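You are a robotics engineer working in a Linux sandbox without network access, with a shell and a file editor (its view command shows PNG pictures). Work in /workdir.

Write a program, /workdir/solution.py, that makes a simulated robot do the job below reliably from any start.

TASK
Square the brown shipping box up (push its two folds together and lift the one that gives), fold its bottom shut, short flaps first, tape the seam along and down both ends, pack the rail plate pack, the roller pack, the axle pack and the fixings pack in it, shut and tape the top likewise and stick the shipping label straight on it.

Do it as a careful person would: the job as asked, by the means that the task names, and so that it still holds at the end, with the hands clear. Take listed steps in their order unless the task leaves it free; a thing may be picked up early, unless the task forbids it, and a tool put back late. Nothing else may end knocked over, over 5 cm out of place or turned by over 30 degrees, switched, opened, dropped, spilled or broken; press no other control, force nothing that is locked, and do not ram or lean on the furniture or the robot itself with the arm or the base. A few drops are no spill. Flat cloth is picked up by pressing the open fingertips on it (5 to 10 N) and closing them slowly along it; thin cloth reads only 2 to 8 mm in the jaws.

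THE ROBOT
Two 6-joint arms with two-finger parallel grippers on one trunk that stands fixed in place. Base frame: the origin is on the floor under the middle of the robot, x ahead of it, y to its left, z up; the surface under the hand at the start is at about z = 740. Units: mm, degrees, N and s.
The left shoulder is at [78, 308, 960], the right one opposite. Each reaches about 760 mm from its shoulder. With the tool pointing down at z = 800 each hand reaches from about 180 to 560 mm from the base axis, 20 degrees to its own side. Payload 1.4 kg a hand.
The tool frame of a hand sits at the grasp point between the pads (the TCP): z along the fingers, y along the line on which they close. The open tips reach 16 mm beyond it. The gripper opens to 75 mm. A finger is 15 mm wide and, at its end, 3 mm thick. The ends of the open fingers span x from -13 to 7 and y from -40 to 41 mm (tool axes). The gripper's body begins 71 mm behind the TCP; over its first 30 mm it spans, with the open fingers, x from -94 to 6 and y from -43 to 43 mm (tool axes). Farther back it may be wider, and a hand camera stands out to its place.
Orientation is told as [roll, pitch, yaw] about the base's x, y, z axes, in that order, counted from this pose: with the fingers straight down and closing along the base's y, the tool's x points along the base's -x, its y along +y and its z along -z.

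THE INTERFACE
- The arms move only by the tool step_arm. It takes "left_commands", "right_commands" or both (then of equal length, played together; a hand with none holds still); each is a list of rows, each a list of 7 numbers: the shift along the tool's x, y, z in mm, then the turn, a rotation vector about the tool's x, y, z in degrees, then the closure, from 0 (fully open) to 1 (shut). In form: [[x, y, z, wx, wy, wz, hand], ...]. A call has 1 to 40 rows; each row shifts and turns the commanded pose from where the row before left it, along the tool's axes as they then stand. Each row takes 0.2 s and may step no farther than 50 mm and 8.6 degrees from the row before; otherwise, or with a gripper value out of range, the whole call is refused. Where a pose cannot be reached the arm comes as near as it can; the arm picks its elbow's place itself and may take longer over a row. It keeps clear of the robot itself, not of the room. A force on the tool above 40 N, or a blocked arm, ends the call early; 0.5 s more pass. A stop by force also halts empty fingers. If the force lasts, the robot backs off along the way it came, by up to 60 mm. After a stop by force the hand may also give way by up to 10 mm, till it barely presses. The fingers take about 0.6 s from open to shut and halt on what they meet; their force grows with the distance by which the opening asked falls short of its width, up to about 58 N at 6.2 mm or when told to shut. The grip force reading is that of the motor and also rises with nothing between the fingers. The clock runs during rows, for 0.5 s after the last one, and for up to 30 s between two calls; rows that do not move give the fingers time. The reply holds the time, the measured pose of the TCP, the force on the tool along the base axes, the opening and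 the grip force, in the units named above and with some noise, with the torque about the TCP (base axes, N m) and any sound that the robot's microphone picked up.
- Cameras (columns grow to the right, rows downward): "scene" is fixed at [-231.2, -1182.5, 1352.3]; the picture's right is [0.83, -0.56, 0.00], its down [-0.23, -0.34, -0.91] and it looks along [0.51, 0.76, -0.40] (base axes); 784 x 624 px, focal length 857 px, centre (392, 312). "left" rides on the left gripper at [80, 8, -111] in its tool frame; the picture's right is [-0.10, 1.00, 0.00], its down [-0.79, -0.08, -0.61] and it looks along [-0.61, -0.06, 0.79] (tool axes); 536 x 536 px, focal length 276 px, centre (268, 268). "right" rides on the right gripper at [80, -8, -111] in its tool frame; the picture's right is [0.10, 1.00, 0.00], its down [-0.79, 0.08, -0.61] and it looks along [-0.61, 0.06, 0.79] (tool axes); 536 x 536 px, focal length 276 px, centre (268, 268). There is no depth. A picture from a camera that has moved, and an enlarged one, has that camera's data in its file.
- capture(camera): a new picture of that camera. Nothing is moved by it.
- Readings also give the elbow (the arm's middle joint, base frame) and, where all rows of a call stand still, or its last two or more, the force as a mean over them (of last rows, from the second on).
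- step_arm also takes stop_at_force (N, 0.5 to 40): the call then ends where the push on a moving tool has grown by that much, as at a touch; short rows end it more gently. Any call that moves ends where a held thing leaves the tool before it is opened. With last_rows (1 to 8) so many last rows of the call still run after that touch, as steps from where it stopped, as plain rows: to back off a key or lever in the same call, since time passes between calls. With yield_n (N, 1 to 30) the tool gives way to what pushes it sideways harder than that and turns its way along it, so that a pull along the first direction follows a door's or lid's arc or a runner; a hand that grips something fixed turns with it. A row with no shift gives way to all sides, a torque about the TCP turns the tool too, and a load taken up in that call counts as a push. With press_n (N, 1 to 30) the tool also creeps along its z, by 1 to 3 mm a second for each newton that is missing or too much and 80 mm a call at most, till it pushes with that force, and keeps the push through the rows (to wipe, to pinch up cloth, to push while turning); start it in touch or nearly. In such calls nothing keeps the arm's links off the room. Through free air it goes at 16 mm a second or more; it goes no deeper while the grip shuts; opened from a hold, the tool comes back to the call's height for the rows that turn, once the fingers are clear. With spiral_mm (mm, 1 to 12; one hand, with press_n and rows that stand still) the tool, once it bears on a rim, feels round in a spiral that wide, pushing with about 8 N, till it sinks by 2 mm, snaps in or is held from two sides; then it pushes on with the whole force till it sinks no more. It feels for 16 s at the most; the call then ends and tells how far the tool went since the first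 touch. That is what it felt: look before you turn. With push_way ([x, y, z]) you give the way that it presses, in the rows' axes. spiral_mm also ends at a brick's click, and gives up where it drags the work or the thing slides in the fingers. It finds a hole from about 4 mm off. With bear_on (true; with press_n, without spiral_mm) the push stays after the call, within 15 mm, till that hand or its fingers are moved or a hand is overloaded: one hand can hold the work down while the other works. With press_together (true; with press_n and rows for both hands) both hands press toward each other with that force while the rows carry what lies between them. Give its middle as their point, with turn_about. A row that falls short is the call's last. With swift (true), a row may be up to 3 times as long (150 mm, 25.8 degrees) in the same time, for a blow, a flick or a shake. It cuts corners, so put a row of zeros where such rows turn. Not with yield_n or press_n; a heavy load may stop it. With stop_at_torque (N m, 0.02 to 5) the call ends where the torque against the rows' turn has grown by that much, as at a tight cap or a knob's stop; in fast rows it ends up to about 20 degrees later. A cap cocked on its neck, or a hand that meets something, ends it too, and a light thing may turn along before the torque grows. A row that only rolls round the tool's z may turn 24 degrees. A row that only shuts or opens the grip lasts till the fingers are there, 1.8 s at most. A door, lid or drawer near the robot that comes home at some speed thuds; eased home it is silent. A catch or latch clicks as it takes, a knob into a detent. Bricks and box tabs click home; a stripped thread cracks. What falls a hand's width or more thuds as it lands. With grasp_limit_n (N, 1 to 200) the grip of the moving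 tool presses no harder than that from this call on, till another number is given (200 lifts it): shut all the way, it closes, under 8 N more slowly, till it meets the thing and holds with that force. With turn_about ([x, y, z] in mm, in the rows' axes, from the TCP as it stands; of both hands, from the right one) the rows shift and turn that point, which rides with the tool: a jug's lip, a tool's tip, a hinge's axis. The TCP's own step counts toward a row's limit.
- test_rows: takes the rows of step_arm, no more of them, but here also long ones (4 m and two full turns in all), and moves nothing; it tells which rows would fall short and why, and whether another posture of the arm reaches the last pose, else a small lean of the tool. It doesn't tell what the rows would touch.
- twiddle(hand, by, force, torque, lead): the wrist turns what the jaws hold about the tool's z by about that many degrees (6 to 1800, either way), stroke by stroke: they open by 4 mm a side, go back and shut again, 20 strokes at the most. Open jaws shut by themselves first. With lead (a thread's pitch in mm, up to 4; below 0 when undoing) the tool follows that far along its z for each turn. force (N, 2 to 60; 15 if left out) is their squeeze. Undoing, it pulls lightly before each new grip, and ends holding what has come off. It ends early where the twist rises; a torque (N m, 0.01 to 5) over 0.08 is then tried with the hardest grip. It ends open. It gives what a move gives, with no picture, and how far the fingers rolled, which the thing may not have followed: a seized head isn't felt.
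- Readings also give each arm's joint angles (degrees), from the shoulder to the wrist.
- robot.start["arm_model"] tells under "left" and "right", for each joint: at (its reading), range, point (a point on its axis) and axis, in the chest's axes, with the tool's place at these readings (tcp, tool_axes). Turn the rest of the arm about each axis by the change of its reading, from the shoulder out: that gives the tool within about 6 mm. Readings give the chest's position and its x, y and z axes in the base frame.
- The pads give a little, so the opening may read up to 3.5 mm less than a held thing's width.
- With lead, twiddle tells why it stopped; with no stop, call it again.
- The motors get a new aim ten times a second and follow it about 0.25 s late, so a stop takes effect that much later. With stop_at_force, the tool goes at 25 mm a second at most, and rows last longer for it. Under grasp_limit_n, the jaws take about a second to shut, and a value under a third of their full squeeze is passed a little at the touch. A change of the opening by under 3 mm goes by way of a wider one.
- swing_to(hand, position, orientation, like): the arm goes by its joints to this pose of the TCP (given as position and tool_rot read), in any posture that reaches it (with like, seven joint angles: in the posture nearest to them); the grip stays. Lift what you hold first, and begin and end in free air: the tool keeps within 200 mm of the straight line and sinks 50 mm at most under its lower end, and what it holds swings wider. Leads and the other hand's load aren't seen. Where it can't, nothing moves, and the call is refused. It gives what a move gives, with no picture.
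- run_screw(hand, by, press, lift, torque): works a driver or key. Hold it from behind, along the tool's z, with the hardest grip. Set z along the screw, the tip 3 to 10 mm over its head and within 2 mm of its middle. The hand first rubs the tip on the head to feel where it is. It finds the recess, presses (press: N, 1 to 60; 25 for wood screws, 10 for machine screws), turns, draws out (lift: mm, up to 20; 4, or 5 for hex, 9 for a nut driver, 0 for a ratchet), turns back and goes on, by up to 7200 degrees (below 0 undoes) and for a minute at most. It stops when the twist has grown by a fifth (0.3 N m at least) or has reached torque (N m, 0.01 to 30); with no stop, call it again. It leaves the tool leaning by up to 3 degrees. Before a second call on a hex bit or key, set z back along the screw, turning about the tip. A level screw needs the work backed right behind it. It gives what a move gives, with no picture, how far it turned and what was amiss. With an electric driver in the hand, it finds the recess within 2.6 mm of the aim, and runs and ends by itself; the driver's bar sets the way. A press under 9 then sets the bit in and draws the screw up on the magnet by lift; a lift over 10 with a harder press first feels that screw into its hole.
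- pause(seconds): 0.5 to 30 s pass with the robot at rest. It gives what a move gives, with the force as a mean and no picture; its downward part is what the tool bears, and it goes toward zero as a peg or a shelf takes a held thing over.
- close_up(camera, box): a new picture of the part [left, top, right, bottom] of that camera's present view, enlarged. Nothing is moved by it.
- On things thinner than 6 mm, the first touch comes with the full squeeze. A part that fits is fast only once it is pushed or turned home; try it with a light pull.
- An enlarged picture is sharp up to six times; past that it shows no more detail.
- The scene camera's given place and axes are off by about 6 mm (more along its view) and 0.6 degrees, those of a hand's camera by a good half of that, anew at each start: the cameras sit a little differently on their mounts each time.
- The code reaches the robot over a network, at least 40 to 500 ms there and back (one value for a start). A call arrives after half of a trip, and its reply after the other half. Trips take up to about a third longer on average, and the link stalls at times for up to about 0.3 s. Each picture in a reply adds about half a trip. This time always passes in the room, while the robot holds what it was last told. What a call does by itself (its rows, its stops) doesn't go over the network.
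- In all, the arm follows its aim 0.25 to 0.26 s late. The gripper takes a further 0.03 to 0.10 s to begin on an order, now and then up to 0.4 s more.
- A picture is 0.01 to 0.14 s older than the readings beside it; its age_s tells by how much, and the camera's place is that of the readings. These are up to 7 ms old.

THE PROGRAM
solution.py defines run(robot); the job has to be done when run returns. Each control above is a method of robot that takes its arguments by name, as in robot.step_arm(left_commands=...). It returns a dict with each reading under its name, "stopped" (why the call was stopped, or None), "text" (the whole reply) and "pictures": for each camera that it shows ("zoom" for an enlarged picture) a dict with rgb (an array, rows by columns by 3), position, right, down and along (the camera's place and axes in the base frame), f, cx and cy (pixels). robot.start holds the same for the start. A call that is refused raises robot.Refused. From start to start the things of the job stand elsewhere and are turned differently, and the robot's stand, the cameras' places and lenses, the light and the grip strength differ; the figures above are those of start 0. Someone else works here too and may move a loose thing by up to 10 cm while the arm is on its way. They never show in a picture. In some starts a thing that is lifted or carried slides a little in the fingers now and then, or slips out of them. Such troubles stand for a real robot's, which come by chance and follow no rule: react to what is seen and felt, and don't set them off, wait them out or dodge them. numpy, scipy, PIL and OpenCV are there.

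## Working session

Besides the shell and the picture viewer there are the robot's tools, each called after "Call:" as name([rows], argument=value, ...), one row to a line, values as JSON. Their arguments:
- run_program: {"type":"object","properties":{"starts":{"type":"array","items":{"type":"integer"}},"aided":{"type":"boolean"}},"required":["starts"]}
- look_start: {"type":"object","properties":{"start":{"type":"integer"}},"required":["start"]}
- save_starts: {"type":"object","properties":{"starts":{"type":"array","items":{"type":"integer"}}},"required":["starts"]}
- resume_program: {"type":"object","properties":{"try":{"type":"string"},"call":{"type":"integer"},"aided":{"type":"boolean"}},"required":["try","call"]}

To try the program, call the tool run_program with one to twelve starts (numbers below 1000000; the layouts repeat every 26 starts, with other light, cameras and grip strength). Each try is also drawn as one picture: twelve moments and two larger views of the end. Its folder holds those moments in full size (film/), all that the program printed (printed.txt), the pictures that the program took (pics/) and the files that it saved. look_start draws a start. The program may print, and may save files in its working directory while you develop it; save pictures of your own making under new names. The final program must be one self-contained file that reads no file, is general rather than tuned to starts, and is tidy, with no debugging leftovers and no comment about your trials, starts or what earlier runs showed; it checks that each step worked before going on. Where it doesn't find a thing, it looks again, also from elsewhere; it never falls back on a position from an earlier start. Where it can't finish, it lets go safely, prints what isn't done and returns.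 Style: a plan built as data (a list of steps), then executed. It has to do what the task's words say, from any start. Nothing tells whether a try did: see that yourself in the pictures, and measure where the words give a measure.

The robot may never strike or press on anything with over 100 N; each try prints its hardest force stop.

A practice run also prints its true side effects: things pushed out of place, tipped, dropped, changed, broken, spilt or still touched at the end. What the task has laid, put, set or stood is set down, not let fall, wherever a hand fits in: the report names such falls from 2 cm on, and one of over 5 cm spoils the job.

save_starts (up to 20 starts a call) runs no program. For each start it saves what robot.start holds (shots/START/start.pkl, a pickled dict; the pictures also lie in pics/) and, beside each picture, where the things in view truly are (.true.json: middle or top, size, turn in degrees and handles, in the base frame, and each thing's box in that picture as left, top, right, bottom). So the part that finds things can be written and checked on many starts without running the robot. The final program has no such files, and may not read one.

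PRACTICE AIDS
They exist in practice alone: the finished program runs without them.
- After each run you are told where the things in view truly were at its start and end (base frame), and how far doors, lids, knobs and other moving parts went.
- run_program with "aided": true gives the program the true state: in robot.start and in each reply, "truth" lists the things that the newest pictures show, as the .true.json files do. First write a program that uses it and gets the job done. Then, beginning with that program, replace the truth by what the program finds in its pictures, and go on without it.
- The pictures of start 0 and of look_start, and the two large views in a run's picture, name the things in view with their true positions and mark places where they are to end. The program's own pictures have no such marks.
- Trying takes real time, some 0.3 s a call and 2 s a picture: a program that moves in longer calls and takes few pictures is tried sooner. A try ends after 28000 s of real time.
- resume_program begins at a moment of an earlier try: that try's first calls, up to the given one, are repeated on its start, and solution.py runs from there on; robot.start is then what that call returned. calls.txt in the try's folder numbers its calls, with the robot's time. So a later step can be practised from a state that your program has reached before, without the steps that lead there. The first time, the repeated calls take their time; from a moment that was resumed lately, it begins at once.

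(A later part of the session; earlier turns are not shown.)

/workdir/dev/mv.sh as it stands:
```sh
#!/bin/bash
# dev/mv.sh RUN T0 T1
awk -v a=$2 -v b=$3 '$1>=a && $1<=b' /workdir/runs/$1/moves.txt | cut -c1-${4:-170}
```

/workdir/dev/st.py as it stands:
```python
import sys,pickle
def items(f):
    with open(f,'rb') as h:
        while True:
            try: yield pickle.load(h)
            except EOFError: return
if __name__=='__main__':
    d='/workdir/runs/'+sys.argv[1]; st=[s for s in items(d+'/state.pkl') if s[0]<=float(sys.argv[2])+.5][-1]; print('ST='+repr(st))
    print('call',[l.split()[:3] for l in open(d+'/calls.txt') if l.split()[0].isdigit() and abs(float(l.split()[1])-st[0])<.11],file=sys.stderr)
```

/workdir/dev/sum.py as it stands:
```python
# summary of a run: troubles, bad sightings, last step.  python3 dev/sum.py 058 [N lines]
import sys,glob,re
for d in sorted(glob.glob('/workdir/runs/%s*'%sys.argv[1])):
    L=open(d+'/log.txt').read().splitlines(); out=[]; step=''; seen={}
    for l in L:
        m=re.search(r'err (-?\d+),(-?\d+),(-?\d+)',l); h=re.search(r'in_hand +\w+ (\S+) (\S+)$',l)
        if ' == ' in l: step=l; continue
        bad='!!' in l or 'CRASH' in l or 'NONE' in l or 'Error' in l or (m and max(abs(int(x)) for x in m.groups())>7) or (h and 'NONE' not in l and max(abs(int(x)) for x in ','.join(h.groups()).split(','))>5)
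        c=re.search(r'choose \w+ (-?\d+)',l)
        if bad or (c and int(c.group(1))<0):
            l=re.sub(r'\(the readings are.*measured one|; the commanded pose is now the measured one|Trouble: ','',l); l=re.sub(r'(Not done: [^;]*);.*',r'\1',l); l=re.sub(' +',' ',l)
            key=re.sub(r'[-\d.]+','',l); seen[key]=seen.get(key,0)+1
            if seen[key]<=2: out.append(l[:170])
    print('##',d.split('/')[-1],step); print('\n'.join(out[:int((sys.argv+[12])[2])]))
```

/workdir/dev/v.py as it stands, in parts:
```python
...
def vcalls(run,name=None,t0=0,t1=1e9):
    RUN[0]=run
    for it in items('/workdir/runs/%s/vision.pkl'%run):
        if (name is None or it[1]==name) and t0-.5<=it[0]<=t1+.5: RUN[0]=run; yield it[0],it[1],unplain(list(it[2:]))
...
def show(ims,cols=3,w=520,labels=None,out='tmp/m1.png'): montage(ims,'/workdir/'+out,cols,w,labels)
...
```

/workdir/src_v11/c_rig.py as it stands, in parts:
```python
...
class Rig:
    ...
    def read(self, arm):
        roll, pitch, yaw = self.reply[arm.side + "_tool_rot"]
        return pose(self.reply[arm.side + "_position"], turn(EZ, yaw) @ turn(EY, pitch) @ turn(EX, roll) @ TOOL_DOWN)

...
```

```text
truly, at the start (base frame, mm): brown shipping box middle [513.0, -197.0, 742.0], turned -91.0 degrees; rail plate pack middle [435.0, -27.0, 754.0], turned -176.0 degrees; brown shipping box inside top [468.0, -197.0, 828.0], turned -91.0 degrees; roller pack middle [408.0, 117.0, 755.0], turned -87.0 degrees; axle pack middle [668.0, 134.0, 751.0], turned -26.0 degrees; fixings pack middle [505.0, 78.0, 757.0], turned 142.0 degrees; shipping label middle [692.0, -60.0, 815.0], turned -91.0 degrees; brown shipping box left bottom flap middle [423.0, -161.0, 749.0], turned to 0.0 degrees (shut 90.0, open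 0.0); brown shipping box front bottom flap middle [419.0, -196.0, 742.0], turned to 0.0 degrees (shut 90.0, open 0.0); brown shipping box left wall middle [513.0, -162.0, 749.0], turned to 2.0 degrees (shut 90.0, open 0.0); brown shipping box back bottom flap middle [417.0, -366.0, 752.0], turned to 0.0 degrees (shut 90.0, open 0.0); brown shipping box right bottom flap middle [421.0, -401.0, 745.0], turned to -0.0 degrees (shut 90.0, open 0.0); brown shipping box back wall middle [511.0, -367.0, 752.0], turned to 178.0 degrees (shut 90.0, open 0.0); brown shipping box left top flap middle [603.0, -163.0, 749.0], turned to 0.0 degrees (shut 90.0, open 0.0); brown shipping box right wall middle [511.0, -402.0, 745.0], turned to 2.0 degrees (shut 90.0, open 0.0); brown shipping box front top flap middle [607.0, -198.0, 742.0], turned to 0.0 degrees (shut 90.0, open 0.0)
truly, at the end (base frame, mm): brown shipping box middle [467.0, -108.0, 792.0], turned -54.0 degrees; shipping label middle [361.0, -186.0, 845.0], turned -146.0 degrees; brown shipping box right top flap middle [444.0, -225.0, 839.0], turned to 90.0 degrees (shut 90.0, open 0.0); brown shipping box back top flap middle [365.0, -189.0, 843.0], turned to 90.1 degrees (shut 90.0, open 0.0); brown shipping box back wall middle [330.0, -214.0, 792.0], turned to 91.8 degrees (shut 90.0, open 0.0); brown shipping box right wall middle [470.0, -260.0, 792.0], turned to 88.2 degrees (shut 90.0, open 0.0); brown shipping box front top flap middle [432.0, -133.0, 843.0], turned to 90.2 degrees (shut 90.0, open 0.0); brown shipping box left top flap middle [353.0, -97.0, 837.0], turned to 92.5 degrees (shut 90.0, open 0.0); brown shipping box left wall middle [327.0, -63.0, 792.0], turned to 88.2 degrees (shut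 90.0, open 0.0)
truly, parts that move: brown shipping box left bottom flap turns from 90 (shut) to 0 (open) degrees: 0 at the start, 0 to 152.3 on the way, 89.7 at the end; brown shipping box front bottom flap turns from 90 (shut) to 0 (open) degrees: 0 at the start, -1.5 to 90.4 on the way, 90 at the end; brown shipping box left wall turns from 90 (shut) to 0 (open) degrees: 2 at the start, 2 to 135 on the way, 88.2 at the end; brown shipping box back bottom flap turns from 90 (shut) to 0 (open) degrees: 0 at the start, -1.5 to 90.3 on the way, 90 at the end; brown shipping box right bottom flap turns from 90 (shut) to 0 (open) degrees: -0 at the start, -0 to 152.6 on the way, 89.7 at the end; brown shipping box back wall turns from 90 (shut) to 0 (open) degrees: 178 at the start, 45 to 178 on the way, 91.8 at the end; brown shipping box left top flap turns from 90 (shut) to 0 (open) degrees: 0 at the start, 0 to 152.3 on the way, 92.5 at the end; brown shipping box right wall turns from 90 (shut) to 0 (open) degrees: 2 at the start, 2 to 135 on the way, 88.2 at the end

start 125: the program ran to its end; ended at 1658 s after 690 calls; force stops 0; side effects: none; picture: runs/072_start125/film.png
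truly, at the start (base frame, mm): brown shipping box middle [483.0, -123.0, 742.0], turned -63.0 degrees; rail plate pack middle [451.0, 241.0, 754.0], turned -11.0 degrees; brown shipping box inside top [443.0, -143.0, 828.0], turned -63.0 degrees; roller pack middle [717.0, 240.0, 755.0], turned -25.0 degrees; axle pack middle [542.0, 135.0, 751.0], turned -54.0 degrees; fixings pack middle [421.0, 84.0, 757.0], turned 36.0 degrees; shipping label middle [693.0, 101.0, 815.0], turned -100.0 degrees; brown shipping box left bottom flap middle [387.0, -133.0, 749.0], turned to 0.0 degrees (shut 90.0, open 0.0); brown shipping box front bottom flap middle [399.0, -166.0, 742.0], turned to 0.0 degrees (shut 90.0, open 0.0); brown shipping box left wall middle [466.0, -92.0, 749.0], turned to 2.0 degrees (shut 90.0, open 0.0); brown shipping box left top flap middle [546.0, -50.0, 749.0], turned to 0.0 degrees (shut 90.0, open 0.0); brown shipping box front top flap middle [566.0, -80.0, 742.0], turned to 0.0 degrees (shut 90.0, open 0.0); brown shipping box back bottom flap middle [478.0, -317.0, 752.0], turned to 0.0 degrees (shut 90.0, open 0.0); brown shipping box back wall middle [561.0, -274.0, 752.0], turned to 178.0 degrees (shut 90.0, open 0.0); brown shipping box right bottom flap middle [497.0, -346.0, 745.0], turned to -0.0 degrees (shut 90.0, open 0.0)
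truly, at the end (base frame, mm): brown shipping box middle [479.0, 1.0, 792.0], turned -93.0 degrees; rail plate pack middle [421.0, -21.0, 761.0], turned -94.0 degrees; brown shipping box inside top [392.0, 6.0, 748.0], turned -93.0 degrees; roller pack middle [364.0, 4.0, 762.0], turned -93.0 degrees; axle pack middle [360.0, 420.0, 751.0], turned 20.0 degrees; fixings pack middle [373.0, 352.0, 757.0], turned 9.0 degrees; shipping label middle [693.0, 101.0, 815.0], turned -100.0 degrees; brown shipping box right top flap middle [386.0, -119.0, 882.0], turned to 0.3 degrees (shut 90.0, open 0.0); brown shipping box left top flap middle [398.0, 124.0, 882.0], turned to -0.3 degrees (shut 90.0, open 0.0); brown shipping box back top flap middle [306.0, 4.0, 886.0], turned to 1.2 degrees (shut 90.0, open 0.0); brown shipping box right wall middle [385.0, -119.0, 792.0], turned to 87.7 degrees (shut 90.0, open 0.0); brown shipping box left wall middle [398.0, 124.0, 792.0], turned to 87.7 degrees (shut 90.0, open 0.0); brown shipping box front top flap middle [479.0, 1.0, 886.0], turned to 0.3 degrees (shut 90.0, open 0.0); brown shipping box back wall middle [305.0, 4.0, 792.0], turned to 92.3 degrees (shut 90.0, open 0.0); brown shipping box right bottom flap middle [386.0, -76.0, 746.0], turned to 89.9 degrees (shut 90.0, open 0.0); brown shipping box left bottom flap middle [398.0, 81.0, 746.0], turned to 89.9 degrees (shut 90.0, open 0.0)
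truly, parts that move: brown shipping box left bottom flap turns from 90 (shut) to 0 (open) degrees: 0 at the start, 0 to 151.9 on the way, 89.9 at the end; brown shipping box front bottom flap turns from 90 (shut) to 0 (open) degrees: 0 at the start, -0.6 to 90.3 on the way, 90.2 at the end; brown shipping box left wall turns from 90 (shut) to 0 (open) degrees: 2 at the start, 2 to 134.7 on the way, 87.7 at the end; brown shipping box left top flap turns from 90 (shut) to 0 (open) degrees: 0 at the start, -0.4 to 0.2 on the way, -0.3 at the end; brown shipping box front top flap turns from 90 (shut) to 0 (open) degrees: 0 at the start, -3.7 to 0.6 on the way, 0.3 at the end; brown shipping box back bottom flap turns from 90 (shut) to 0 (open) degrees: 0 at the start, -0.2 to 90.3 on the way, 90 at the end; brown shipping box back wall turns from 90 (shut) to 0 (open) degrees: 178 at the start, 45.3 to 178 on the way, 92.3 at the end; brown shipping box right bottom flap turns from 90 (shut) to 0 (open) degrees: -0 at the start, -0.2 to 148.8 on the way, 89.9 at the end

start 142: the program ran to its end; ended at 1125 s after 583 calls; force stops 0; side effects: none; picture: runs/072_start142/film.png
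truly, at the start (base frame, mm): rail plate pack middle [352.0, 151.0, 754.0], turned -126.0 degrees; brown shipping box inside top [408.0, -290.0, 828.0], turned -84.0 degrees; roller pack middle [374.0, -76.0, 755.0], turned -114.0 degrees; axle pack middle [467.0, 166.0, 751.0], turned 61.0 degrees; fixings pack middle [565.0, 219.0, 757.0], turned 138.0 degrees; shipping label middle [509.0, 27.0, 815.0], turned -92.0 degrees; brown shipping box left bottom flap middle [359.0, -260.0, 749.0], turned to 0.0 degrees (shut 90.0, open 0.0); brown shipping box front bottom flap middle [359.0, -295.0, 742.0], turned to 0.0 degrees (shut 90.0, open 0.0); brown shipping box left wall middle [449.0, -251.0, 749.0], turned to 2.0 degrees (shut 90.0, open 0.0); brown shipping box left top flap middle [538.0, -242.0, 749.0], turned to 0.0 degrees (shut 90.0, open 0.0); brown shipping box back bottom flap middle [376.0, -464.0, 752.0], turned to 0.0 degrees (shut 90.0, open 0.0); brown shipping box front top flap middle [546.0, -276.0, 742.0], turned to 0.0 degrees (shut 90.0, open 0.0); brown shipping box back wall middle [470.0, -455.0, 752.0], turned to 178.0 degrees (shut 90.0, open 0.0); brown shipping box right bottom flap middle [384.0, -499.0, 745.0], turned to -0.0 degrees (shut 90.0, open 0.0); brown shipping box right wall middle [473.0, -490.0, 745.0], turned to 2.0 degrees (shut 90.0, open 0.0); brown shipping box back top flap middle [563.0, -445.0, 752.0], turned to 0.0 degrees (shut 90.0, open 0.0)
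truly, at the end (base frame, mm): brown shipping box middle [452.0, -114.0, 792.0], turned -55.0 degrees; shipping label middle [331.0, -181.0, 845.0], turned -146.0 degrees; brown shipping box right top flap middle [426.0, -231.0, 839.0], turned to 90.0 degrees (shut 90.0, open 0.0); brown shipping box back top flap middle [348.0, -192.0, 843.0], turned to 90.1 degrees (shut 90.0, open 0.0); brown shipping box right wall middle [452.0, -266.0, 792.0], turned to 88.2 degrees (shut 90.0, open 0.0); brown shipping box back wall middle [312.0, -217.0, 792.0], turned to 91.8 degrees (shut 90.0, open 0.0); brown shipping box front top flap middle [417.0, -138.0, 843.0], turned to 90.2 degrees (shut 90.0, open 0.0); brown shipping box left top flap middle [338.0, -100.0, 836.0], turned to 94.4 degrees (shut 90.0, open 0.0); label feeder middle [535.0, 26.0, 777.0], turned -92.0 degrees; brown shipping box left wall middle [313.0, -65.0, 792.0], turned to 88.2 degrees (shut 90.0, open 0.0)
truly, parts that move: brown shipping box left bottom flap turns from 90 (shut) to 0 (open) degrees: 0 at the start, 0 to 152.6 on the way, 89.7 at the end; brown shipping box front bottom flap turns from 90 (shut) to 0 (open) degrees: 0 at the start, -1.4 to 90.4 on the way, 90 at the end; brown shipping box left wall turns from 90 (shut) to 0 (open) degrees: 2 at the start, 2 to 132.8 on the way, 88.2 at the end; brown shipping box left top flap turns from 90 (shut) to 0 (open) degrees: 0 at the start, 0 to 155.1 on the way, 94.4 at the end; brown shipping box back bottom flap turns from 90 (shut) to 0 (open) degrees: 0 at the start, -1.4 to 90.3 on the way, 90 at the end; brown shipping box front top flap turns from 90 (shut) to 0 (open) degrees: 0 at the start, -3 to 90.3 on the way, 90.2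 at the end; brown shipping box back wall turns from 90 (shut) to 0 (open) degrees: 178 at the start, 47.2 to 178 on the way, 91.8 at the end; brown shipping box right bottom flap turns from 90 (shut) to 0 (open) degrees: -0 at the start, -0 to 152.1 on the way, 89.7 at the end
```

```bash
cd /workdir && python3 dev/sum.py 072 14 | cut -c1-230
```

```text
## 072_start106 1056 == hands_clear (1584)
1062 !! The box is packed, taped and labelled. 
## 072_start108 2177 == see_gun (2890)
428 !! the near flap does not fold @fold_long_flap>push_long_flap
482 !! the near flap does not fold @fold_long_flap>push_long_flap
604 in_hand gun 0,0,-1 0,14,0
604 !! the tape gun has turned in the fingers @tape_seam>roll_tape_on>check_gun_in_hand
788 !! stopped in row 1 (right hand): the held thing left the tool @tape_seam>lay_gun_down>travel>move
801 gun 3 NONE q0.00/3.0 []
801 gun 3 NONE q0.00/3.0 []
878 !! the tape gun is not to be seen @see_gun>seek
1293 !! text right hand out of reach, approached as far as the arm can: row 17 (row 17: the arm would meet the robot's body; short by 3.0 mm and 1.0 degrees)
1293 !! a pose was out of reach @fold_long_flap>travel>move
1378 !! the tape gun is not to be seen @see_gun>seek
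1511 !! the tape gun is not to be seen @tape_seam>take_gun>grip_handle>expect_gun>see_gun>seek
1639 !! the tape gun is not to be seen @tape_seam>take_gun>grip_handle>expect_gun>see_gun>seek
2252 !! Not done: tape the top
## 072_start111 1166 == hands_clear (1743)
442 !! the near flap does not fold @fold_long_flap>push_long_flap
1173 !! The box is packed, taped and labelled. 
## 072_start115 1185 == hands_clear (1741)
777 in_hand fixi 0,0,3 0,-20,0
777 !! the fixings pack has turned in the fingers @put_in_box>set_pack_aside>check_pack_in_hand
1024 in_hand gun -6,0,-2 0,0,0
1192 !! The box is packed, taped and labelled. 
## 072_start120 1236 == hands_clear (1774)
393 !! the near flap does not fold @fold_long_flap>push_long_flap
1057 in_hand gun -6,0,-2 0,1,0
1152 !! stopped in row 1 (left hand): the force on the tool passed its limit at 40 N @stick_label>peel_label>grip>move
1242 !! The box is packed, taped and labelled. 
## 072_start121 1103 == hands_clear (1600)
271 box 2 NONE q0.16/4.0 []
271 box 3 NONE q0.23/4.2 []
639 in_hand roll 5,0,-1 0,22,0
639 !! the roller pack has turned in the fingers @put_in_box>set_pack_aside>check_pack_in_hand
1109 !! The box is packed, taped and labelled. 
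## 072_start122 1083 == hands_clear (1672)
1089 !! The box is packed, taped and labelled. 
## 072_start124 1217 == hands_clear (1819)
954 in_hand gun -3,0,0 0,32,0
954 !! the tape gun has turned in the fingers @tape_seam>roll_tape_on>check_gun_in_hand
1125 !! the label is not in the fingers @stick_label>label_in_fingers
1144 !! the label is no longer where it was @stick_label>peel_label
1223 !! The box is packed, taped and labelled. 
## 072_start125 1647 == see_pack fixings (2434)
198 !! the fold has not risen as it should @square_box>raise_to
207 pack 3 NONE q0.00/15.0 ['axle']
207 pack 3 NONE q0.04/15.0 ['axle']
331 !! the fold has not risen as it should @square_box>raise_to
1133 in_hand roll 1,0,4 0,-21,0
1133 !! the roller pack has turned in the fingers @put_in_box>set_pack_aside>check_pack_in_hand
1189 pack 3 NONE q0.00/15.0 ['fixings']
1254 !! the axle pack is no longer where it was @put_in_box>take_pack
1303 pack 3 NONE q0.12/14.1 ['fixings']
1323 !! the axle pack is no longer where it was @put_in_box>take_pack
1647 !! Not done: put the axle pack in
## 072_start127 1307 == hands_clear (2102)
322 box 2 NONE q0.23/17.8 []
322 box 3 NONE q0.87/14.9 []
322 !! the box is not to be seen @turn_box>carry_box>expect_box>see_box>seek
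350 !! the box is no longer where it was @turn_box>carry_box>expect_box
528 !! the near flap does not fold @fold_long_flap>push_long_flap
1313 !! The box is packed, taped and labelled. 
## 072_start142 1119 == hands_clear (1777)
288 !! the box is no longer where it was @fold_short_flaps>expect_box
1125 !! The box is packed, taped and labelled. 
## 072_start145 590 == see_pack fixings (989)
380 !! the near flap does not fold @fold_long_flap>push_long_flap
485 !! sound travel heard: thud
485 in_hand NONE q0.00/8.0 ['gun']
485 !! the tape gun has slipped @tape_seam>roll_tape_on>check_gun_in_hand
486 !! stopped in row 1 (right hand): the held thing left the tool @ease_off>move
528 !! the tape gun is out of reach @tape_seam>take_gun>slide_gun>swing_handle_in
538 !! the tape gun is out of reach @tape_seam>take_gun>slide_gun>swing_handle_in
590 !! Not done: tape the bottom
```

```bash
cd /workdir && cat dev/v.py && cat src/g_find.py && cat src/h_look.py
```

```text
# offline replay of the finders: exec(open('dev/v.py').read()); for t,name,args in vcalls('057_start28','find_gun'): ...
exec(open('/workdir/dev/off.py').read())
import json,os,pickle
from st import items
RUN=[None]
def load_picture(d):
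    fs=sorted((f for f in glob.glob('/workdir/runs/%s/pics/*.png'%RUN[0]) if '/000_' not in f),key=lambda f:int(os.path.basename(f).split('_')[0])); f=fs[d['index']]
    data=json.load(open(f[:-3]+'json')); data['rgb']=cv2.imread(f)[...,::-1].copy()
    arm=None
    if d['side']!='scene': arm=Arm(d['side']); arm.set_errors(d['errors'])
    p=Picture(data,d['cast'],arm,np.vstack([ARM_FEET,d['balls']])); p.camera=d['camera']; p.file=f; return p
def unplain(o):
    if isinstance(o,tuple):
        if o[0]=='np': return np.array(o[1]) if o[1]!=[] else np.zeros((0,4))
        if o[0]=='Picture': return load_picture(unplain(o[1]))
        x=object.__new__(globals()[o[0]]); x.__dict__.update(unplain(o[1])); return x
    if isinstance(o,dict): return {k:unplain(v) for k,v in o.items()}
    return [unplain(v) for v in o] if isinstance(o,list) else o
def vcalls(run,name=None,t0=0,t1=1e9):
    RUN[0]=run
    for it in items('/workdir/runs/%s/vision.pkl'%run):
        if (name is None or it[1]==name) and t0-.5<=it[0]<=t1+.5: RUN[0]=run; yield it[0],it[1],unplain(list(it[2:]))
def state(run,t):
    st=[s for s in items('/workdir/runs/%s/state.pkl'%run) if s[0]<=t+.5][-1]
    arms,scene,casts,errors,gauge=unplain(list(st[1:]))
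    for k,v in Scene().__dict__.items(): scene.__dict__.setdefault(k,v)
    g=object.__new__(Rig); g.left,g.right=g.arms=Arm('left'),Arm('right'); g.command,g.aim,g.squeeze={},{},{}
    for A,(c,a,s,o,l,e) in zip(g.arms,arms): g.command[A],g.aim[A],g.squeeze[A],A.opening,A.load=c,a,s,o,l; A.set_errors(e)
    g.at=lambda A:g.aim[A]
    return NS(rig=g,scene=scene,time=st[0])
def show(ims,cols=3,w=520,labels=None,out='tmp/m1.png'): montage(ims,'/workdir/'+out,cols,w,labels)
I=lambda v: ','.join('%d' % round(x) for x in v)
def call_picture(run,call):
    t=[float(l.split()[1]) for l in open('/workdir/runs/%s/calls.txt'%run) if l.split()[0]==str(call)][0]
    st=[s for s in items('/workdir/runs/%s/state.pkl'%run) if s[0]<=t+.01][-1]; job=state(run,st[0]-.49)
    eyes=object.__new__(Eyes); eyes.rig=job.rig; _,_,eyes.casts,eyes.errors,_=unplain(list(st[1:]))
    k=[int(l.split()[0]) for l in open('/workdir/runs/%s/calls.txt'%run) if 'capture' in l or 'close_up' in l].index(call); f=sorted((f for f in glob.glob('/workdir/runs/%s/pics/*.png'%run) if '/000_' not in f),key=lambda f:int(os.path.basename(f).split('_')[0]))[k]; data=json.load(open(f[:-3]+'json')); data['rgb']=cv2.imread(f)[...,::-1].copy()
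    arm=min((None,*job.rig.arms),key=lambda A: norm(vec(*data['position'])-((job.rig.at(A)@MOUNTS[A.side])[:3,3] if A else (-231,-1182,1352))))
    p=eyes.picture(data,arm); p.file=f; return job,p
# ---------------------------------------------------------------- finding the things

RING = np.array([(cos(angle), sin(angle), 0) for angle in range(0, 360, 15)])
GUN_RED = [HUB + 36.2 * RING, vec(-226, 36, 0) + CUBE * (64, 9.5, 15.5)]  # its hub and its handle
GUN_ROLL = np.vstack([HUB * (1, 1, side) + 53 * RING for side in (1, -1)])
# How it may lie after a fall, from the point of the table under its handle's middle.
GUN_UPSIDE_DOWN = pose((226, -36, GUN_HEIGHT - 2)) @ GUN_OVER
GUN_ON_EDGE = pose(33 * EZ, turn(EY, -21.5) @ turn(EX, -90)) @ pose((226, -36, 0))
SHADOWS = block(np.eye(4), (0, -1500, TABLE - 8), (1500, 1500, TABLE + 8))  # so near the table the box's outline is not to be trusted


def fit_on_table(pictures, colour, solids, guesses, blocks, reaches=(14, 7, 4, 3), least=0.45):
    """Shifts and turns frames on their level till the solids in them fit the pictures.

    Gives the best, with a liking for upright ones, or None if none fits."""
    best = None
    for guess in (guess for guess in guesses if guess is not None):

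        def placed(numbers, frame=guess):
            return pose(frame[:3, 3] + (*numbers[:2], 0), turn(EZ, numbers[2]) @ frame[:3, :3])

        liking = 0.8 + 0.2 * abs(guess[2, 2])
        if least > 0.86 * liking:
            break
        numbers, borne, unsure = fit(pictures, colour, lambda numbers: [apply(placed(numbers), solid) for solid in solids],
                                     (0, 0, 0), (15, 15, 15), reaches, blocks)
        if borne * liking > least and max(unsure) < 7:
            best, least = placed(numbers), borne * liking
    return best


def find_in_hand(picture, colour, solids, grip):
    """The tool's pose in the frame of what it holds, which may have slid or swung between the pads; None if that is not there."""
    tool = picture.camera @ inverse(MOUNTS[picture.arm.side] @ small_pose(picture.arm.errors[12:]))

    def shape(six):
        return [apply(tool @ small_pose(six) @ inverse(grip), solid) for solid in solids]

    fits = [fit([picture], colour, shape, (0, 0, 0, 0, swing, 0), (8, 1, 4, 1, 10, 1), (16, 8, 4, 3)) for swing in (0, -25, 25)]
    six, borne, _ = max(fits, key=lambda found: found[1] - abs(found[0][4]) / 300)
    return grip @ inverse(small_pose(six)) if borne > 0.45 else None


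def find_flat(pictures, blocks, last):
    return fit_on_table(pictures, "card", flat_shape((0, 0, 0)) - TABLE * EZ, (last, spot_flat(pictures)), blocks, least=0.65)


def find_pack(pictures, name, blocks, last, area):
    """Finds a pack that lies flat, lies on its side or stands on its end."""

    def guesses():
        yield last
        for attitude in (np.eye(3), turn(EX, 90), turn(EY, 90)):
            half = np.abs(attitude @ PACKS[name]) / 2
            view = np.fmin(*(top_view(pictures, lambda picture: picture.filled(name), share * half[2], blocks) for share in (0.3, 1.7)))
            frame = match(view, [(*-half[:2], *half[:2])], [(*-half[:2] - 20, *half[:2] + 20)], range(0, 180, 10), area)
            yield from (frame @ pose(half[2] * EZ, turn(EZ, yaw) @ attitude) for yaw in (0, 35, -35, 70, -70))

    return fit_on_table(pictures, name, [CUBE * PACKS[name] / 2], guesses(), blocks, (20, 12, 6, 4, 3))


def colour_share(pictures, colour, points, blocks):
    """The share of some points that have a colour where the pictures show them."""
    seen = [sample(picture.mask(colour), picture.project(points)[0])[picture.sees(points, blocks)] for picture in pictures]
    return np.concatenate([[0], *seen]).mean()


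def find_gun(pictures, blocks, last, area):
    """Finds the gun by its red hub and handle or, as it may have fallen any way up, by its handle and by where its roll is."""
    red, reaches = top_view(pictures, lambda picture: picture.mask("gun"), 48, blocks), (20, 12, 6, 4, 3)
    lasts = [] if last is None else [last]
    frame = match(red, [(49, -2, 103, 52), (-110, -12, 18, 12)], [(20, -30, 132, 78), (-130, -40, 30, 40)], range(-180, 180, 8), area)
    gun = fit_on_table(pictures, "gun", GUN_RED, filter(face_up, [*lasts, frame @ pose((180, -36, GUN_HEIGHT))]), blocks, reaches, 0.65)
    if gun is not None and colour_share(pictures, "gun", apply(gun, HUB + 25 * RING), blocks) > 0.3:
        return gun

    def merit(gun):
        return np.prod([fit(pictures, colour, lambda shift: [apply(gun, solid) + shift], np.zeros(3), (3, 3, 3), (6, 3), blocks)[1]
                        for colour, solid in (("gun", GUN_RED[1]), ("tape", GUN_ROLL))])

    frame = match(red, [(-55, -9, 0, 9), (0, -9, 55, 9)], [(-75, -40, 75, 40)], range(0, 180, 6), area)
    guesses = lasts + [frame @ pose(rot=turn(EZ, yaw)) @ rest for rest in (GUN_UPSIDE_DOWN, GUN_ON_EDGE) for yaw in (0, 180)]
    guns = [gun for gun in (fit_on_table(pictures, "gun", GUN_RED[1:], [guess], blocks, (32, *reaches)) for guess in guesses) if gun is not None]
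    guns += [gun @ GUN_OVER for gun in guns if abs(gun[2, 2]) > 0.9]
    return max([(0.22, None)] + [(merit(gun) / (1 + face_up(gun)), gun) for gun in guns], key=lambda pair: pair[0])[1]


def fit_box(pictures, box, blocks):
    """The box, with its skew and half-open flaps, that fits the pictures near a guess, and the share of its outline that they bear out."""
    ajar = [name for name, angle in box.upper.items() if 5 < angle < 85]

    def state(numbers):
        return Box(flat_pose(*numbers[:2], TABLE, numbers[2]), box.turns, {**box.upper, **dict(zip(ajar, numbers[4:]))}, box.lower, numbers[3])

    guess = vec(*place_of(box.frame), box.skew, *(box.upper[name] for name in ajar))
    spread = (30, 30, 10, 1 if box.turns else 8, *(10 if box.upper[name] > 15 else 2 for name in ajar))
    fits = []
    for reaches in ((16, 10, 5, 3), (50, 32, 20, 10, 5, 3)):
        if not fits or fits[0][1] < 0.85 or max(fits[0][2][:3]) > 4:
            fits.append(fit(pictures, "card", lambda numbers: corners(state(numbers).blocks()), guess, spread, reaches, [*blocks, SHADOWS]))
    numbers, borne, unsure = max(fits, key=lambda found: found[1])
    doubt = unsure ** 2 / (unsure ** 2 + 16 + (numbers - guess) ** 2 / 4)
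    expected = borne > 0.9 and norm((numbers - guess)[:3]) < 12
    return state(numbers + doubt * (guess - numbers)), borne * (max(unsure[:3]) < (20 if expected else 10))


def find_box(pictures, guesses, blocks):
    """Tries some guesses, the likeliest first, where they are and then wherever the pictures show most card."""

    def tried(guess, frame):
        box, borne = fit_box(pictures, guess.moved(frame), blocks)
        return borne - 0.15 * strayed(guess.frame, box.frame, 30, 10) - 0.04 * (guess is not guesses[0]), box

    def spot(guess):
        half = np.abs(apply(inverse(guess.frame), np.vstack(corners(guess.blocks())))).max(axis=0)[:2]
        view = np.minimum(*(top_view(pictures, lambda picture: picture.mask("card"), share * guess.height, blocks) for share in (0.2, 1.8)))
        return match(view, [(*-half, *half)], [(*-half - 30, *half + 30)], place_of(guess.frame)[2] + np.arange(-40, 41, 8))

    flats, others = [guess for guess in guesses if guess.skew > 85], [guess for guess in guesses if guess.skew <= 85]
    found = [(0.53, None)] + [tried(guess, guess.frame) for guess in others]
    if max(merit for merit, _ in found) < 0.65:
        base = find_flat(pictures, blocks, flats[0].base) if flats else None
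        if base is not None:
            return tube(base, 0)
        found += [tried(guess, spot(guess)) for guess in others]
    return max(found, key=lambda pair: pair[0])[1]


def brightness(picture):
    return np.log(picture.hsv[..., 2] + 10)


def find_feeder(pictures, last, area):
    """Finds the white label on the dark feeder."""
    frame = match(top_view(pictures, brightness, LABEL_HEIGHT), [(*-LABEL / 2, *LABEL / 2)], [(-30, -58, 82, 58)], range(-72, 73, 6), area)
    return fit_on_table(pictures, "white", [CUBE[::2] * (*LABEL / 2, 0) + LABEL_HEIGHT * EZ], (last, frame), (), (8, 5, 3, 3))


def bare_table(picture):
    """Where a picture has the table's cool grey."""
    smooth = cv2.GaussianBlur(picture.rgb, (0, 0), 1.5)
    tint = (smooth[..., 2] - smooth[..., 0]) / (smooth.mean(axis=2) + 10)
    return np.float32((tint > 0.025) & (tint < 0.2) & (smooth[..., 1] > 85))


def find_board(table, flat):
    """Finds the foot of the instruction board, behind the box."""
    behind = (MAP_X > flat[0, 3] + 140) & (np.abs(MAP_Y - apply(flat, HALF_WIDTH * EX)[1]) < 200)
    return match(-table, [(0, -210, 50, 210)], [(-24, -210, 0, 210)], range(-30, 31, 3), behind)


def find_table_edges(table):
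    """The table's front and left edge."""
    bare = np.nan_to_num(table) > 0.6
    front = MAP_X[0][np.argmax(bare.mean(axis=0) > 0.25)]
    return front, MAP_Y[::-1, 0][np.argmax(bare[::-1, (MAP_X[0] > front) & (MAP_X[0] < front + 300)].mean(axis=1) > 0.6)]


# ---------------------------------------------------------------- looking

# Joint angles. Those of the survey differ enough to show up the errors of all joints; the lookouts are high above everything.
SURVEY = {"left": [(-30, 42, 52, 76, -39, 103), (-65, 25, 109, 19, 28, 95), (-26, 28, 129, -53, -37, 83),
                   (-49, -20, 148, -15, 14, 22), (-32, 25, 136, -57, -67, -65), (-52, 47, 55, 58, -10, -72), (19, -10, 113, 80, -41, -90)],
          "right": [(-28, 41, 74, 80, 28, -53), (-69, -7, 147, -1, 65, -95), (-33, 26, 113, 53, 58, 98),
                    (43, -16, 97, 79, -29, 102), (56, -6, 147, 9, -51, 89), (51, 30, 97, 71, -46, -94)]}
LOOKOUTS = {"left": [(-8, -3, 81, 77, 0, 0), (-35, -10, 80, 76, 0, 0), (19, -10, 111, 79, -41, -90), (5, 12, 70, 70, -40, 60),
                     (-20, -15, 103, 66, 25, 67), (13, -18, 89, 78, -26, -92)],
            "right": [(-25, -3, 81, 77, 0, 0), (15, -10, 80, 76, 0, 0), (45, -15, 107, 73, -30, -101), (-50, 25, 70, 55, 45, -60),
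                      (-60, 5, 75, 70, 15, 0), (-18, -17, 108, 76, -18, -35)]}
# Where things may stand before they have been seen.
UNSEEN = STAND_BLOCKS + [block(np.eye(4), (130, -1500, 0), (1500, 1500, 830)), block(np.eye(4), (615, -1500, 0), (1500, 1500, 1020)),
                         block(np.eye(4), (-500, 560, 0), (1500, 1500, 2000))]


def lookout(arm, number=0):
    return arm.tool(LOOKOUTS[arm.side][number] + arm.errors[:6])


def obstacles(job, arm):
    return UNSEEN if job.scene.feeder is None else job.scene.blocks(arm.load.name)


def make_way(job, arm):
    """Takes the other arm out of this one's way."""
    other = job.rig.other(arm)
    if strayed(job.rig.aim[other], lookout(other), 20, 5):
        job.rig.travel(other, lookout(other), job.scene.blocks())


def views(job, first, roam=True):
    """Some pictures, then ever more new ones: from where the cameras are and, if the hands may roam, from the lookouts."""
    yield first
    yield [job.eyes.shoot(arm) for arm in (None, *job.rig.arms)]
    pictures = []
    for number in range(len(LOOKOUTS["left"]) * roam):
        for arm in job.rig.arms:
            job.rig.travel(arm, lookout(arm, number), obstacles(job, arm), 0 if number and not job.rig.squeeze[arm] else None)
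        pictures += [job.eyes.shoot(arm) for arm in (None, *job.rig.arms)]
        yield pictures


def seek(job, name, first, finder, roam=True):
    for pictures in views(job, first, roam):
        found = finder(pictures)
        if found is not None:
            return found
    raise Trouble("the %s is not to be seen" % name)


def peer(job, arm, point, way):
    """A picture of a point by an arm's camera, from as near to one direction as the arm can come."""
    rig, blocks, chance = job.rig, job.scene.blocks(), np.random.default_rng(0)
    others = rig.other(arm).shape(rig.at(rig.other(arm)))[0]
    for spread in np.linspace(0, 0.6, 900):
        out = unit(unit(way) + chance.normal(0, spread, 3))
        tool = pose(point + chance.uniform(230, 360) * out, tool_axes(-out, chance.normal(size=3)) @ turn(EX, -22)) @ inverse(MOUNTS[arm.side])
        if rig.room(arm, tool, blocks, others) > 25:
            rig.travel(arm, tool, blocks)
            break
    return job.eyes.shoot(arm)


def close_look(job, blocks):
    return job.eyes.look(np.vstack([speckle(each) for each in blocks])[:, :3])


def see_pack(job, name, pictures=None, roam=True):
    scene = job.scene
    last = scene.packs.get(name, np.eye(4))
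    found = seek(job, name + " pack", pictures or close_look(job, [(last, PACKS[name] / 2)]),
                 lambda pictures: find_pack(pictures, name, scene.blocks(name, "table", "label"), last, scene.table), roam)
    scene.packs[name] = pose(found[:3, 3], turn(EZ, 180 * (found[:3, 0] @ last[:3, 0] < 0)) @ found[:3, :3])
    return scene.packs[name]


def see_gun(job, pictures=None, roam=True):
    scene = job.scene
    scene.gun = seek(job, "tape gun", pictures or job.eyes.look(apply(scene.gun, np.vstack(GUN_RED))),
                     lambda pictures: find_gun(pictures, scene.blocks("gun", "table"), scene.gun, scene.table), roam)
    return scene.gun


def see_box(job, pictures=None, roam=True):
    scene = job.scene
    scene.box = seek(job, "box", pictures or close_look(job, scene.box.blocks()),
                     lambda pictures: find_box(pictures, (scene.box, *scene.doubts), scene.blocks("box", "table")), roam)
    scene.doubts = []
    return scene.box


def expect_box(job):
    """Makes sure that the box still is as it was."""
    last, box = job.scene.box, see_box(job, roam=False)
    if strayed(last.frame, box.frame, 20, 7):
        raise Trouble("the box is no longer where it was")
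    return box


def survey(job):
    """Looks at the table from many sides, which tells the errors of the arms and cameras and where everything is."""
    rig, eyes, scene = job.rig, job.eyes, job.scene
    for arm in rig.arms:
        rig.travel(arm, lookout(arm), UNSEEN, 0)
    pictures = [eyes.shoot()]
    for arm in rig.arms:
        for joints in SURVEY[arm.side] + LOOKOUTS[arm.side][:1]:
            rig.travel(arm, arm.tool(vec(*joints)), UNSEEN)
            pictures.append(eyes.shoot(arm))
    pictures.append(eyes.shoot())
    flat = calibrate(eyes, pictures)
    if flat is None:
        raise Trouble("the flat box is not to be seen")
    table = top_view(pictures, bare_table, 0)
    scene.box, scene.board, (scene.front_edge, scene.left_edge) = tube(flat, 0), find_board(table, flat), find_table_edges(table)
    scene.feeder = seek(job, "label", pictures[1:-1], lambda pictures: find_feeder(pictures, None, scene.table))
    see_gun(job, pictures[1:-1])
    for name in PACKS:
        see_pack(job, name, pictures[1:-1])
    calibrate(eyes, pictures, scene.blocks("box", "table"))  # now it is known what hides parts of the box
    scene.gun_home = scene.gun
```

```bash
cd /workdir && awk '$1>=770 && $1<=880' runs/072_start108/log.txt | cut -c1-170 | head -50; echo; awk '$1>=470 && $1<=540' runs/072_start145/log.txt | cut -c1-170 | head -50; ls runs/072_start145/film
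```

```text
788 !! Trouble: stopped in row 1 (right hand): the held thing left the tool; the commanded pose is now the measured one @tape_seam>lay_gun_down>travel>move
788 == let_go (1200)
788 == ease_off 0 (1200)
801 == look_again (1207)
801   box 3 T1 368,-188,-50 s2 90,90,90,90  q0.79/1.4 
801 == see_gun (1212)
801   gun 3 NONE q0.00/3.0 []
801   gun 3 NONE q0.00/3.0 []
814   gun 3 NONE q0.00/3.0 []
822   gun 6 NONE q0.00/3.0 []
836   gun 9 NONE q0.00/3.0 []
851   gun 12 NONE q0.00/3.0 []
863   gun 15 NONE q0.00/3.0 []
878   gun 18 NONE q0.00/3.0 []
878 !! Trouble: the tape gun is not to be seen @see_gun>seek
878 == see_pack rail plate (1309)
878   pack 3 rail 364,423,21  q0.98/2.1
878 == see_pack roller (1309)
878   pack 3 roll 379,356,8  q1.00/2.0
878 == see_pack axle (1310)
878   pack 3 axle 231,280,37  q1.00/4.2
878 == see_pack fixings (1311)
878   pack 3 fixi 339,245,-30  q1.00/1.9
878 == tape_seam (1312)

485 !! sound travel heard: thud
485   in_hand  NONE q0.00/8.0 ['gun']
485 !! Trouble: the tape gun has slipped @tape_seam>roll_tape_on>check_gun_in_hand
485 == let_go (793)
485 == ease_off 0 (793)
486 !! Trouble: stopped in row 1 (right hand): the held thing left the tool; the commanded pose is now the measured one @ease_off>move
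486 == ease_off 8 (794)
497 == look_again (801)
497   box 3 T1 482,-85,-63 s1 90,90,52,53  q0.62/1.5 
497 == see_gun (833)
497   gun 3 872,-255,85  q0.99/3.8
497 == see_pack rail plate (835)
497   pack 3 rail 465,396,12  q0.13/7.3
497 == see_pack roller (837)
497   pack 3 roll 548,338,4  q1.00/2.6
497 == see_pack axle (838)
497   pack 3 axle 491,266,-31  q1.00/2.3
497 == see_pack fixings (839)
497   pack 3 fixi 586,178,-5  q0.89/3.1
497 == carry_box [[   0.7    0.7    0.   453. ]
517   box 2 T1 479,-91,-63 s0 90,90,54,53  q0.91/1.9 
528   box 2 T1 460,-174,-43 s0 90,90,53,53  q0.86/1.9 
528 == tape_seam (863)
528 !! Trouble: the tape gun is out of reach @tape_seam>take_gun>slide_gun>swing_handle_in
528 == let_go (866)
528 == ease_off 0 (866)
538 == look_again (872)
538   box 3 T1 458,-169,-43 s1 90,90,53,54  q0.40/1.7 
538 == see_gun (877)
538   gun 3 871,-256,84  q1.00/3.6
538 == see_pack rail plate (880)
538   pack 3 rail 465,396,13  q0.88/2.6
538 == see_pack roller (881)
538   pack 3 roll 548,339,4  q1.00/2.6
538 == see_pack axle (882)
538   pack 3 axle 491,266,-31  q1.00/2.3
538 == see_pack fixings (883)
538   pack 3 fixi 586,178,-5  q0.89/3.1
538 == tape_seam (884)
538 !! Trouble: the tape gun is out of reach @tape_seam>take_gun>slide_gun>swing_handle_in
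538 == let_go (888)
538 == ease_off 0 (888)
00_0s.png
01_20s.png
02_51s.png
03_71s.png
04_125s.png
05_158s.png
06_225s.png
07_295s.png
08_388s.png
09_485s.png
10_551s.png
11_591s.png
```

```bash
cd /workdir && cat > tmp/a.py <<'EOF'
exec(open('dev/v.py').read())
ims=[];L=[]
for t,n,a in vcalls('072_start145','find_gun',497,497):
    ims+=[p.rgb for p in a[0]]; break
for t,n,a in vcalls('072_start108','find_gun',801,814):
    if len(ims)<6 or t>810: ims+=[p.rgb for p in a[0]]
show([np.clip(i,0,255).astype(np.uint8) for i in ims],3,520)
EOF
python3 tmp/a.py; dev/mv.sh 072_start145 455 487 200; grep -n "gun" runs/072_start108/log.txt | awk -F: '{print $2}' | awk '$1>1370 && $1<1800' | cut -c1-150 | head -50
```

```text
460 travel R 254,-304,84 F-1,0,0 
462 settle R 255,-302,59 F-1,0,0 
463 grip_hand R 257,-297,14 F3,0,-1 
465 grip R 256,-297,13 F0,-1,1 
467 take_gun R 305,-111,116 F-1,1,-4 
467   pin 21 -50,76,44,-48,3
467   choose left 28 -60,38
473 travel L -61,2,267 F-1,-1,-1 
474 settle L -60,1,265 F0,1,0 
475 hold_seam L -57,-1,231 F3,1,2 
478 hold_seam L -63,0,190 F-1,0,15 
485 travel R 192,9,181 F0,1,0  heard: thud
485 !! sound travel heard: thud
485   in_hand  NONE q0.00/8.0 ['gun']
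485 !! Trouble: the tape gun has slipped @tape_seam>roll_tape_on>check_gun_in_hand
485 == let_go (793)
485 == ease_off 0 (793)
486 ease_off L -53,-1,205 F-3,0,3 R 247,16,369 F0,0,0 
486 !! Trouble: stopped in row 1 (right hand): the held thing left the tool; the commanded pose is now the measured one @ease_off>move
486 == ease_off 8 (794)
1378   gun 18 NONE q0.00/3.0 []
1378 !! Trouble
1511   gun 3 NONE q0.36/13.2 []
1511   gun 3 NONE q0.44/13.7 []
1511 !! Trouble
1529 == see_gun (2173)
1529   gun 3 NONE q0.00/3.0 []
1529   gun 3 NONE q0.00/3.0 []
1540   gun 3 NONE q0.00/3.0 []
1548   gun 6 NONE q0.00/3.0 []
1562   gun 9 NONE q0.00/3.0 []
1577   gun 12 NONE q0.00/3.0 []
1588   gun 15 NONE q0.00/3.0 []
1604   gun 18 NONE q0.00/3.0 []
1604 !! Trouble
1639   gun 3 NONE q0.17/7.8 []
1639   gun 3 NONE q0.15/6.7 []
1639 !! Trouble
1656 == see_gun (2324)
1656   gun 3 NONE q0.00/3.0 []
1656   gun 3 NONE q0.00/3.0 []
1668   gun 3 NONE q0.00/3.0 []
1676   gun 6 NONE q0.00/3.0 []
1690   gun 9 NONE q0.00/3.0 []
1705   gun 12 NONE q0.00/3.0 []
1716   gun 15 NONE q0.00/3.0 []
1732   gun 18 NONE q0.00/3.0 []
1732 !! Trouble
1768   gun 3 NONE q0.17/6.6 []
1768   gun 3 NONE q0.17/6.6 []
1768 !! Trouble
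1785 == see_gun (2459)
1785   gun 3 NONE q0.00/3.0 []
1785   gun 3 NONE q0.00/3.0 []
1797   gun 3 NONE q0.00/3.0 []
```

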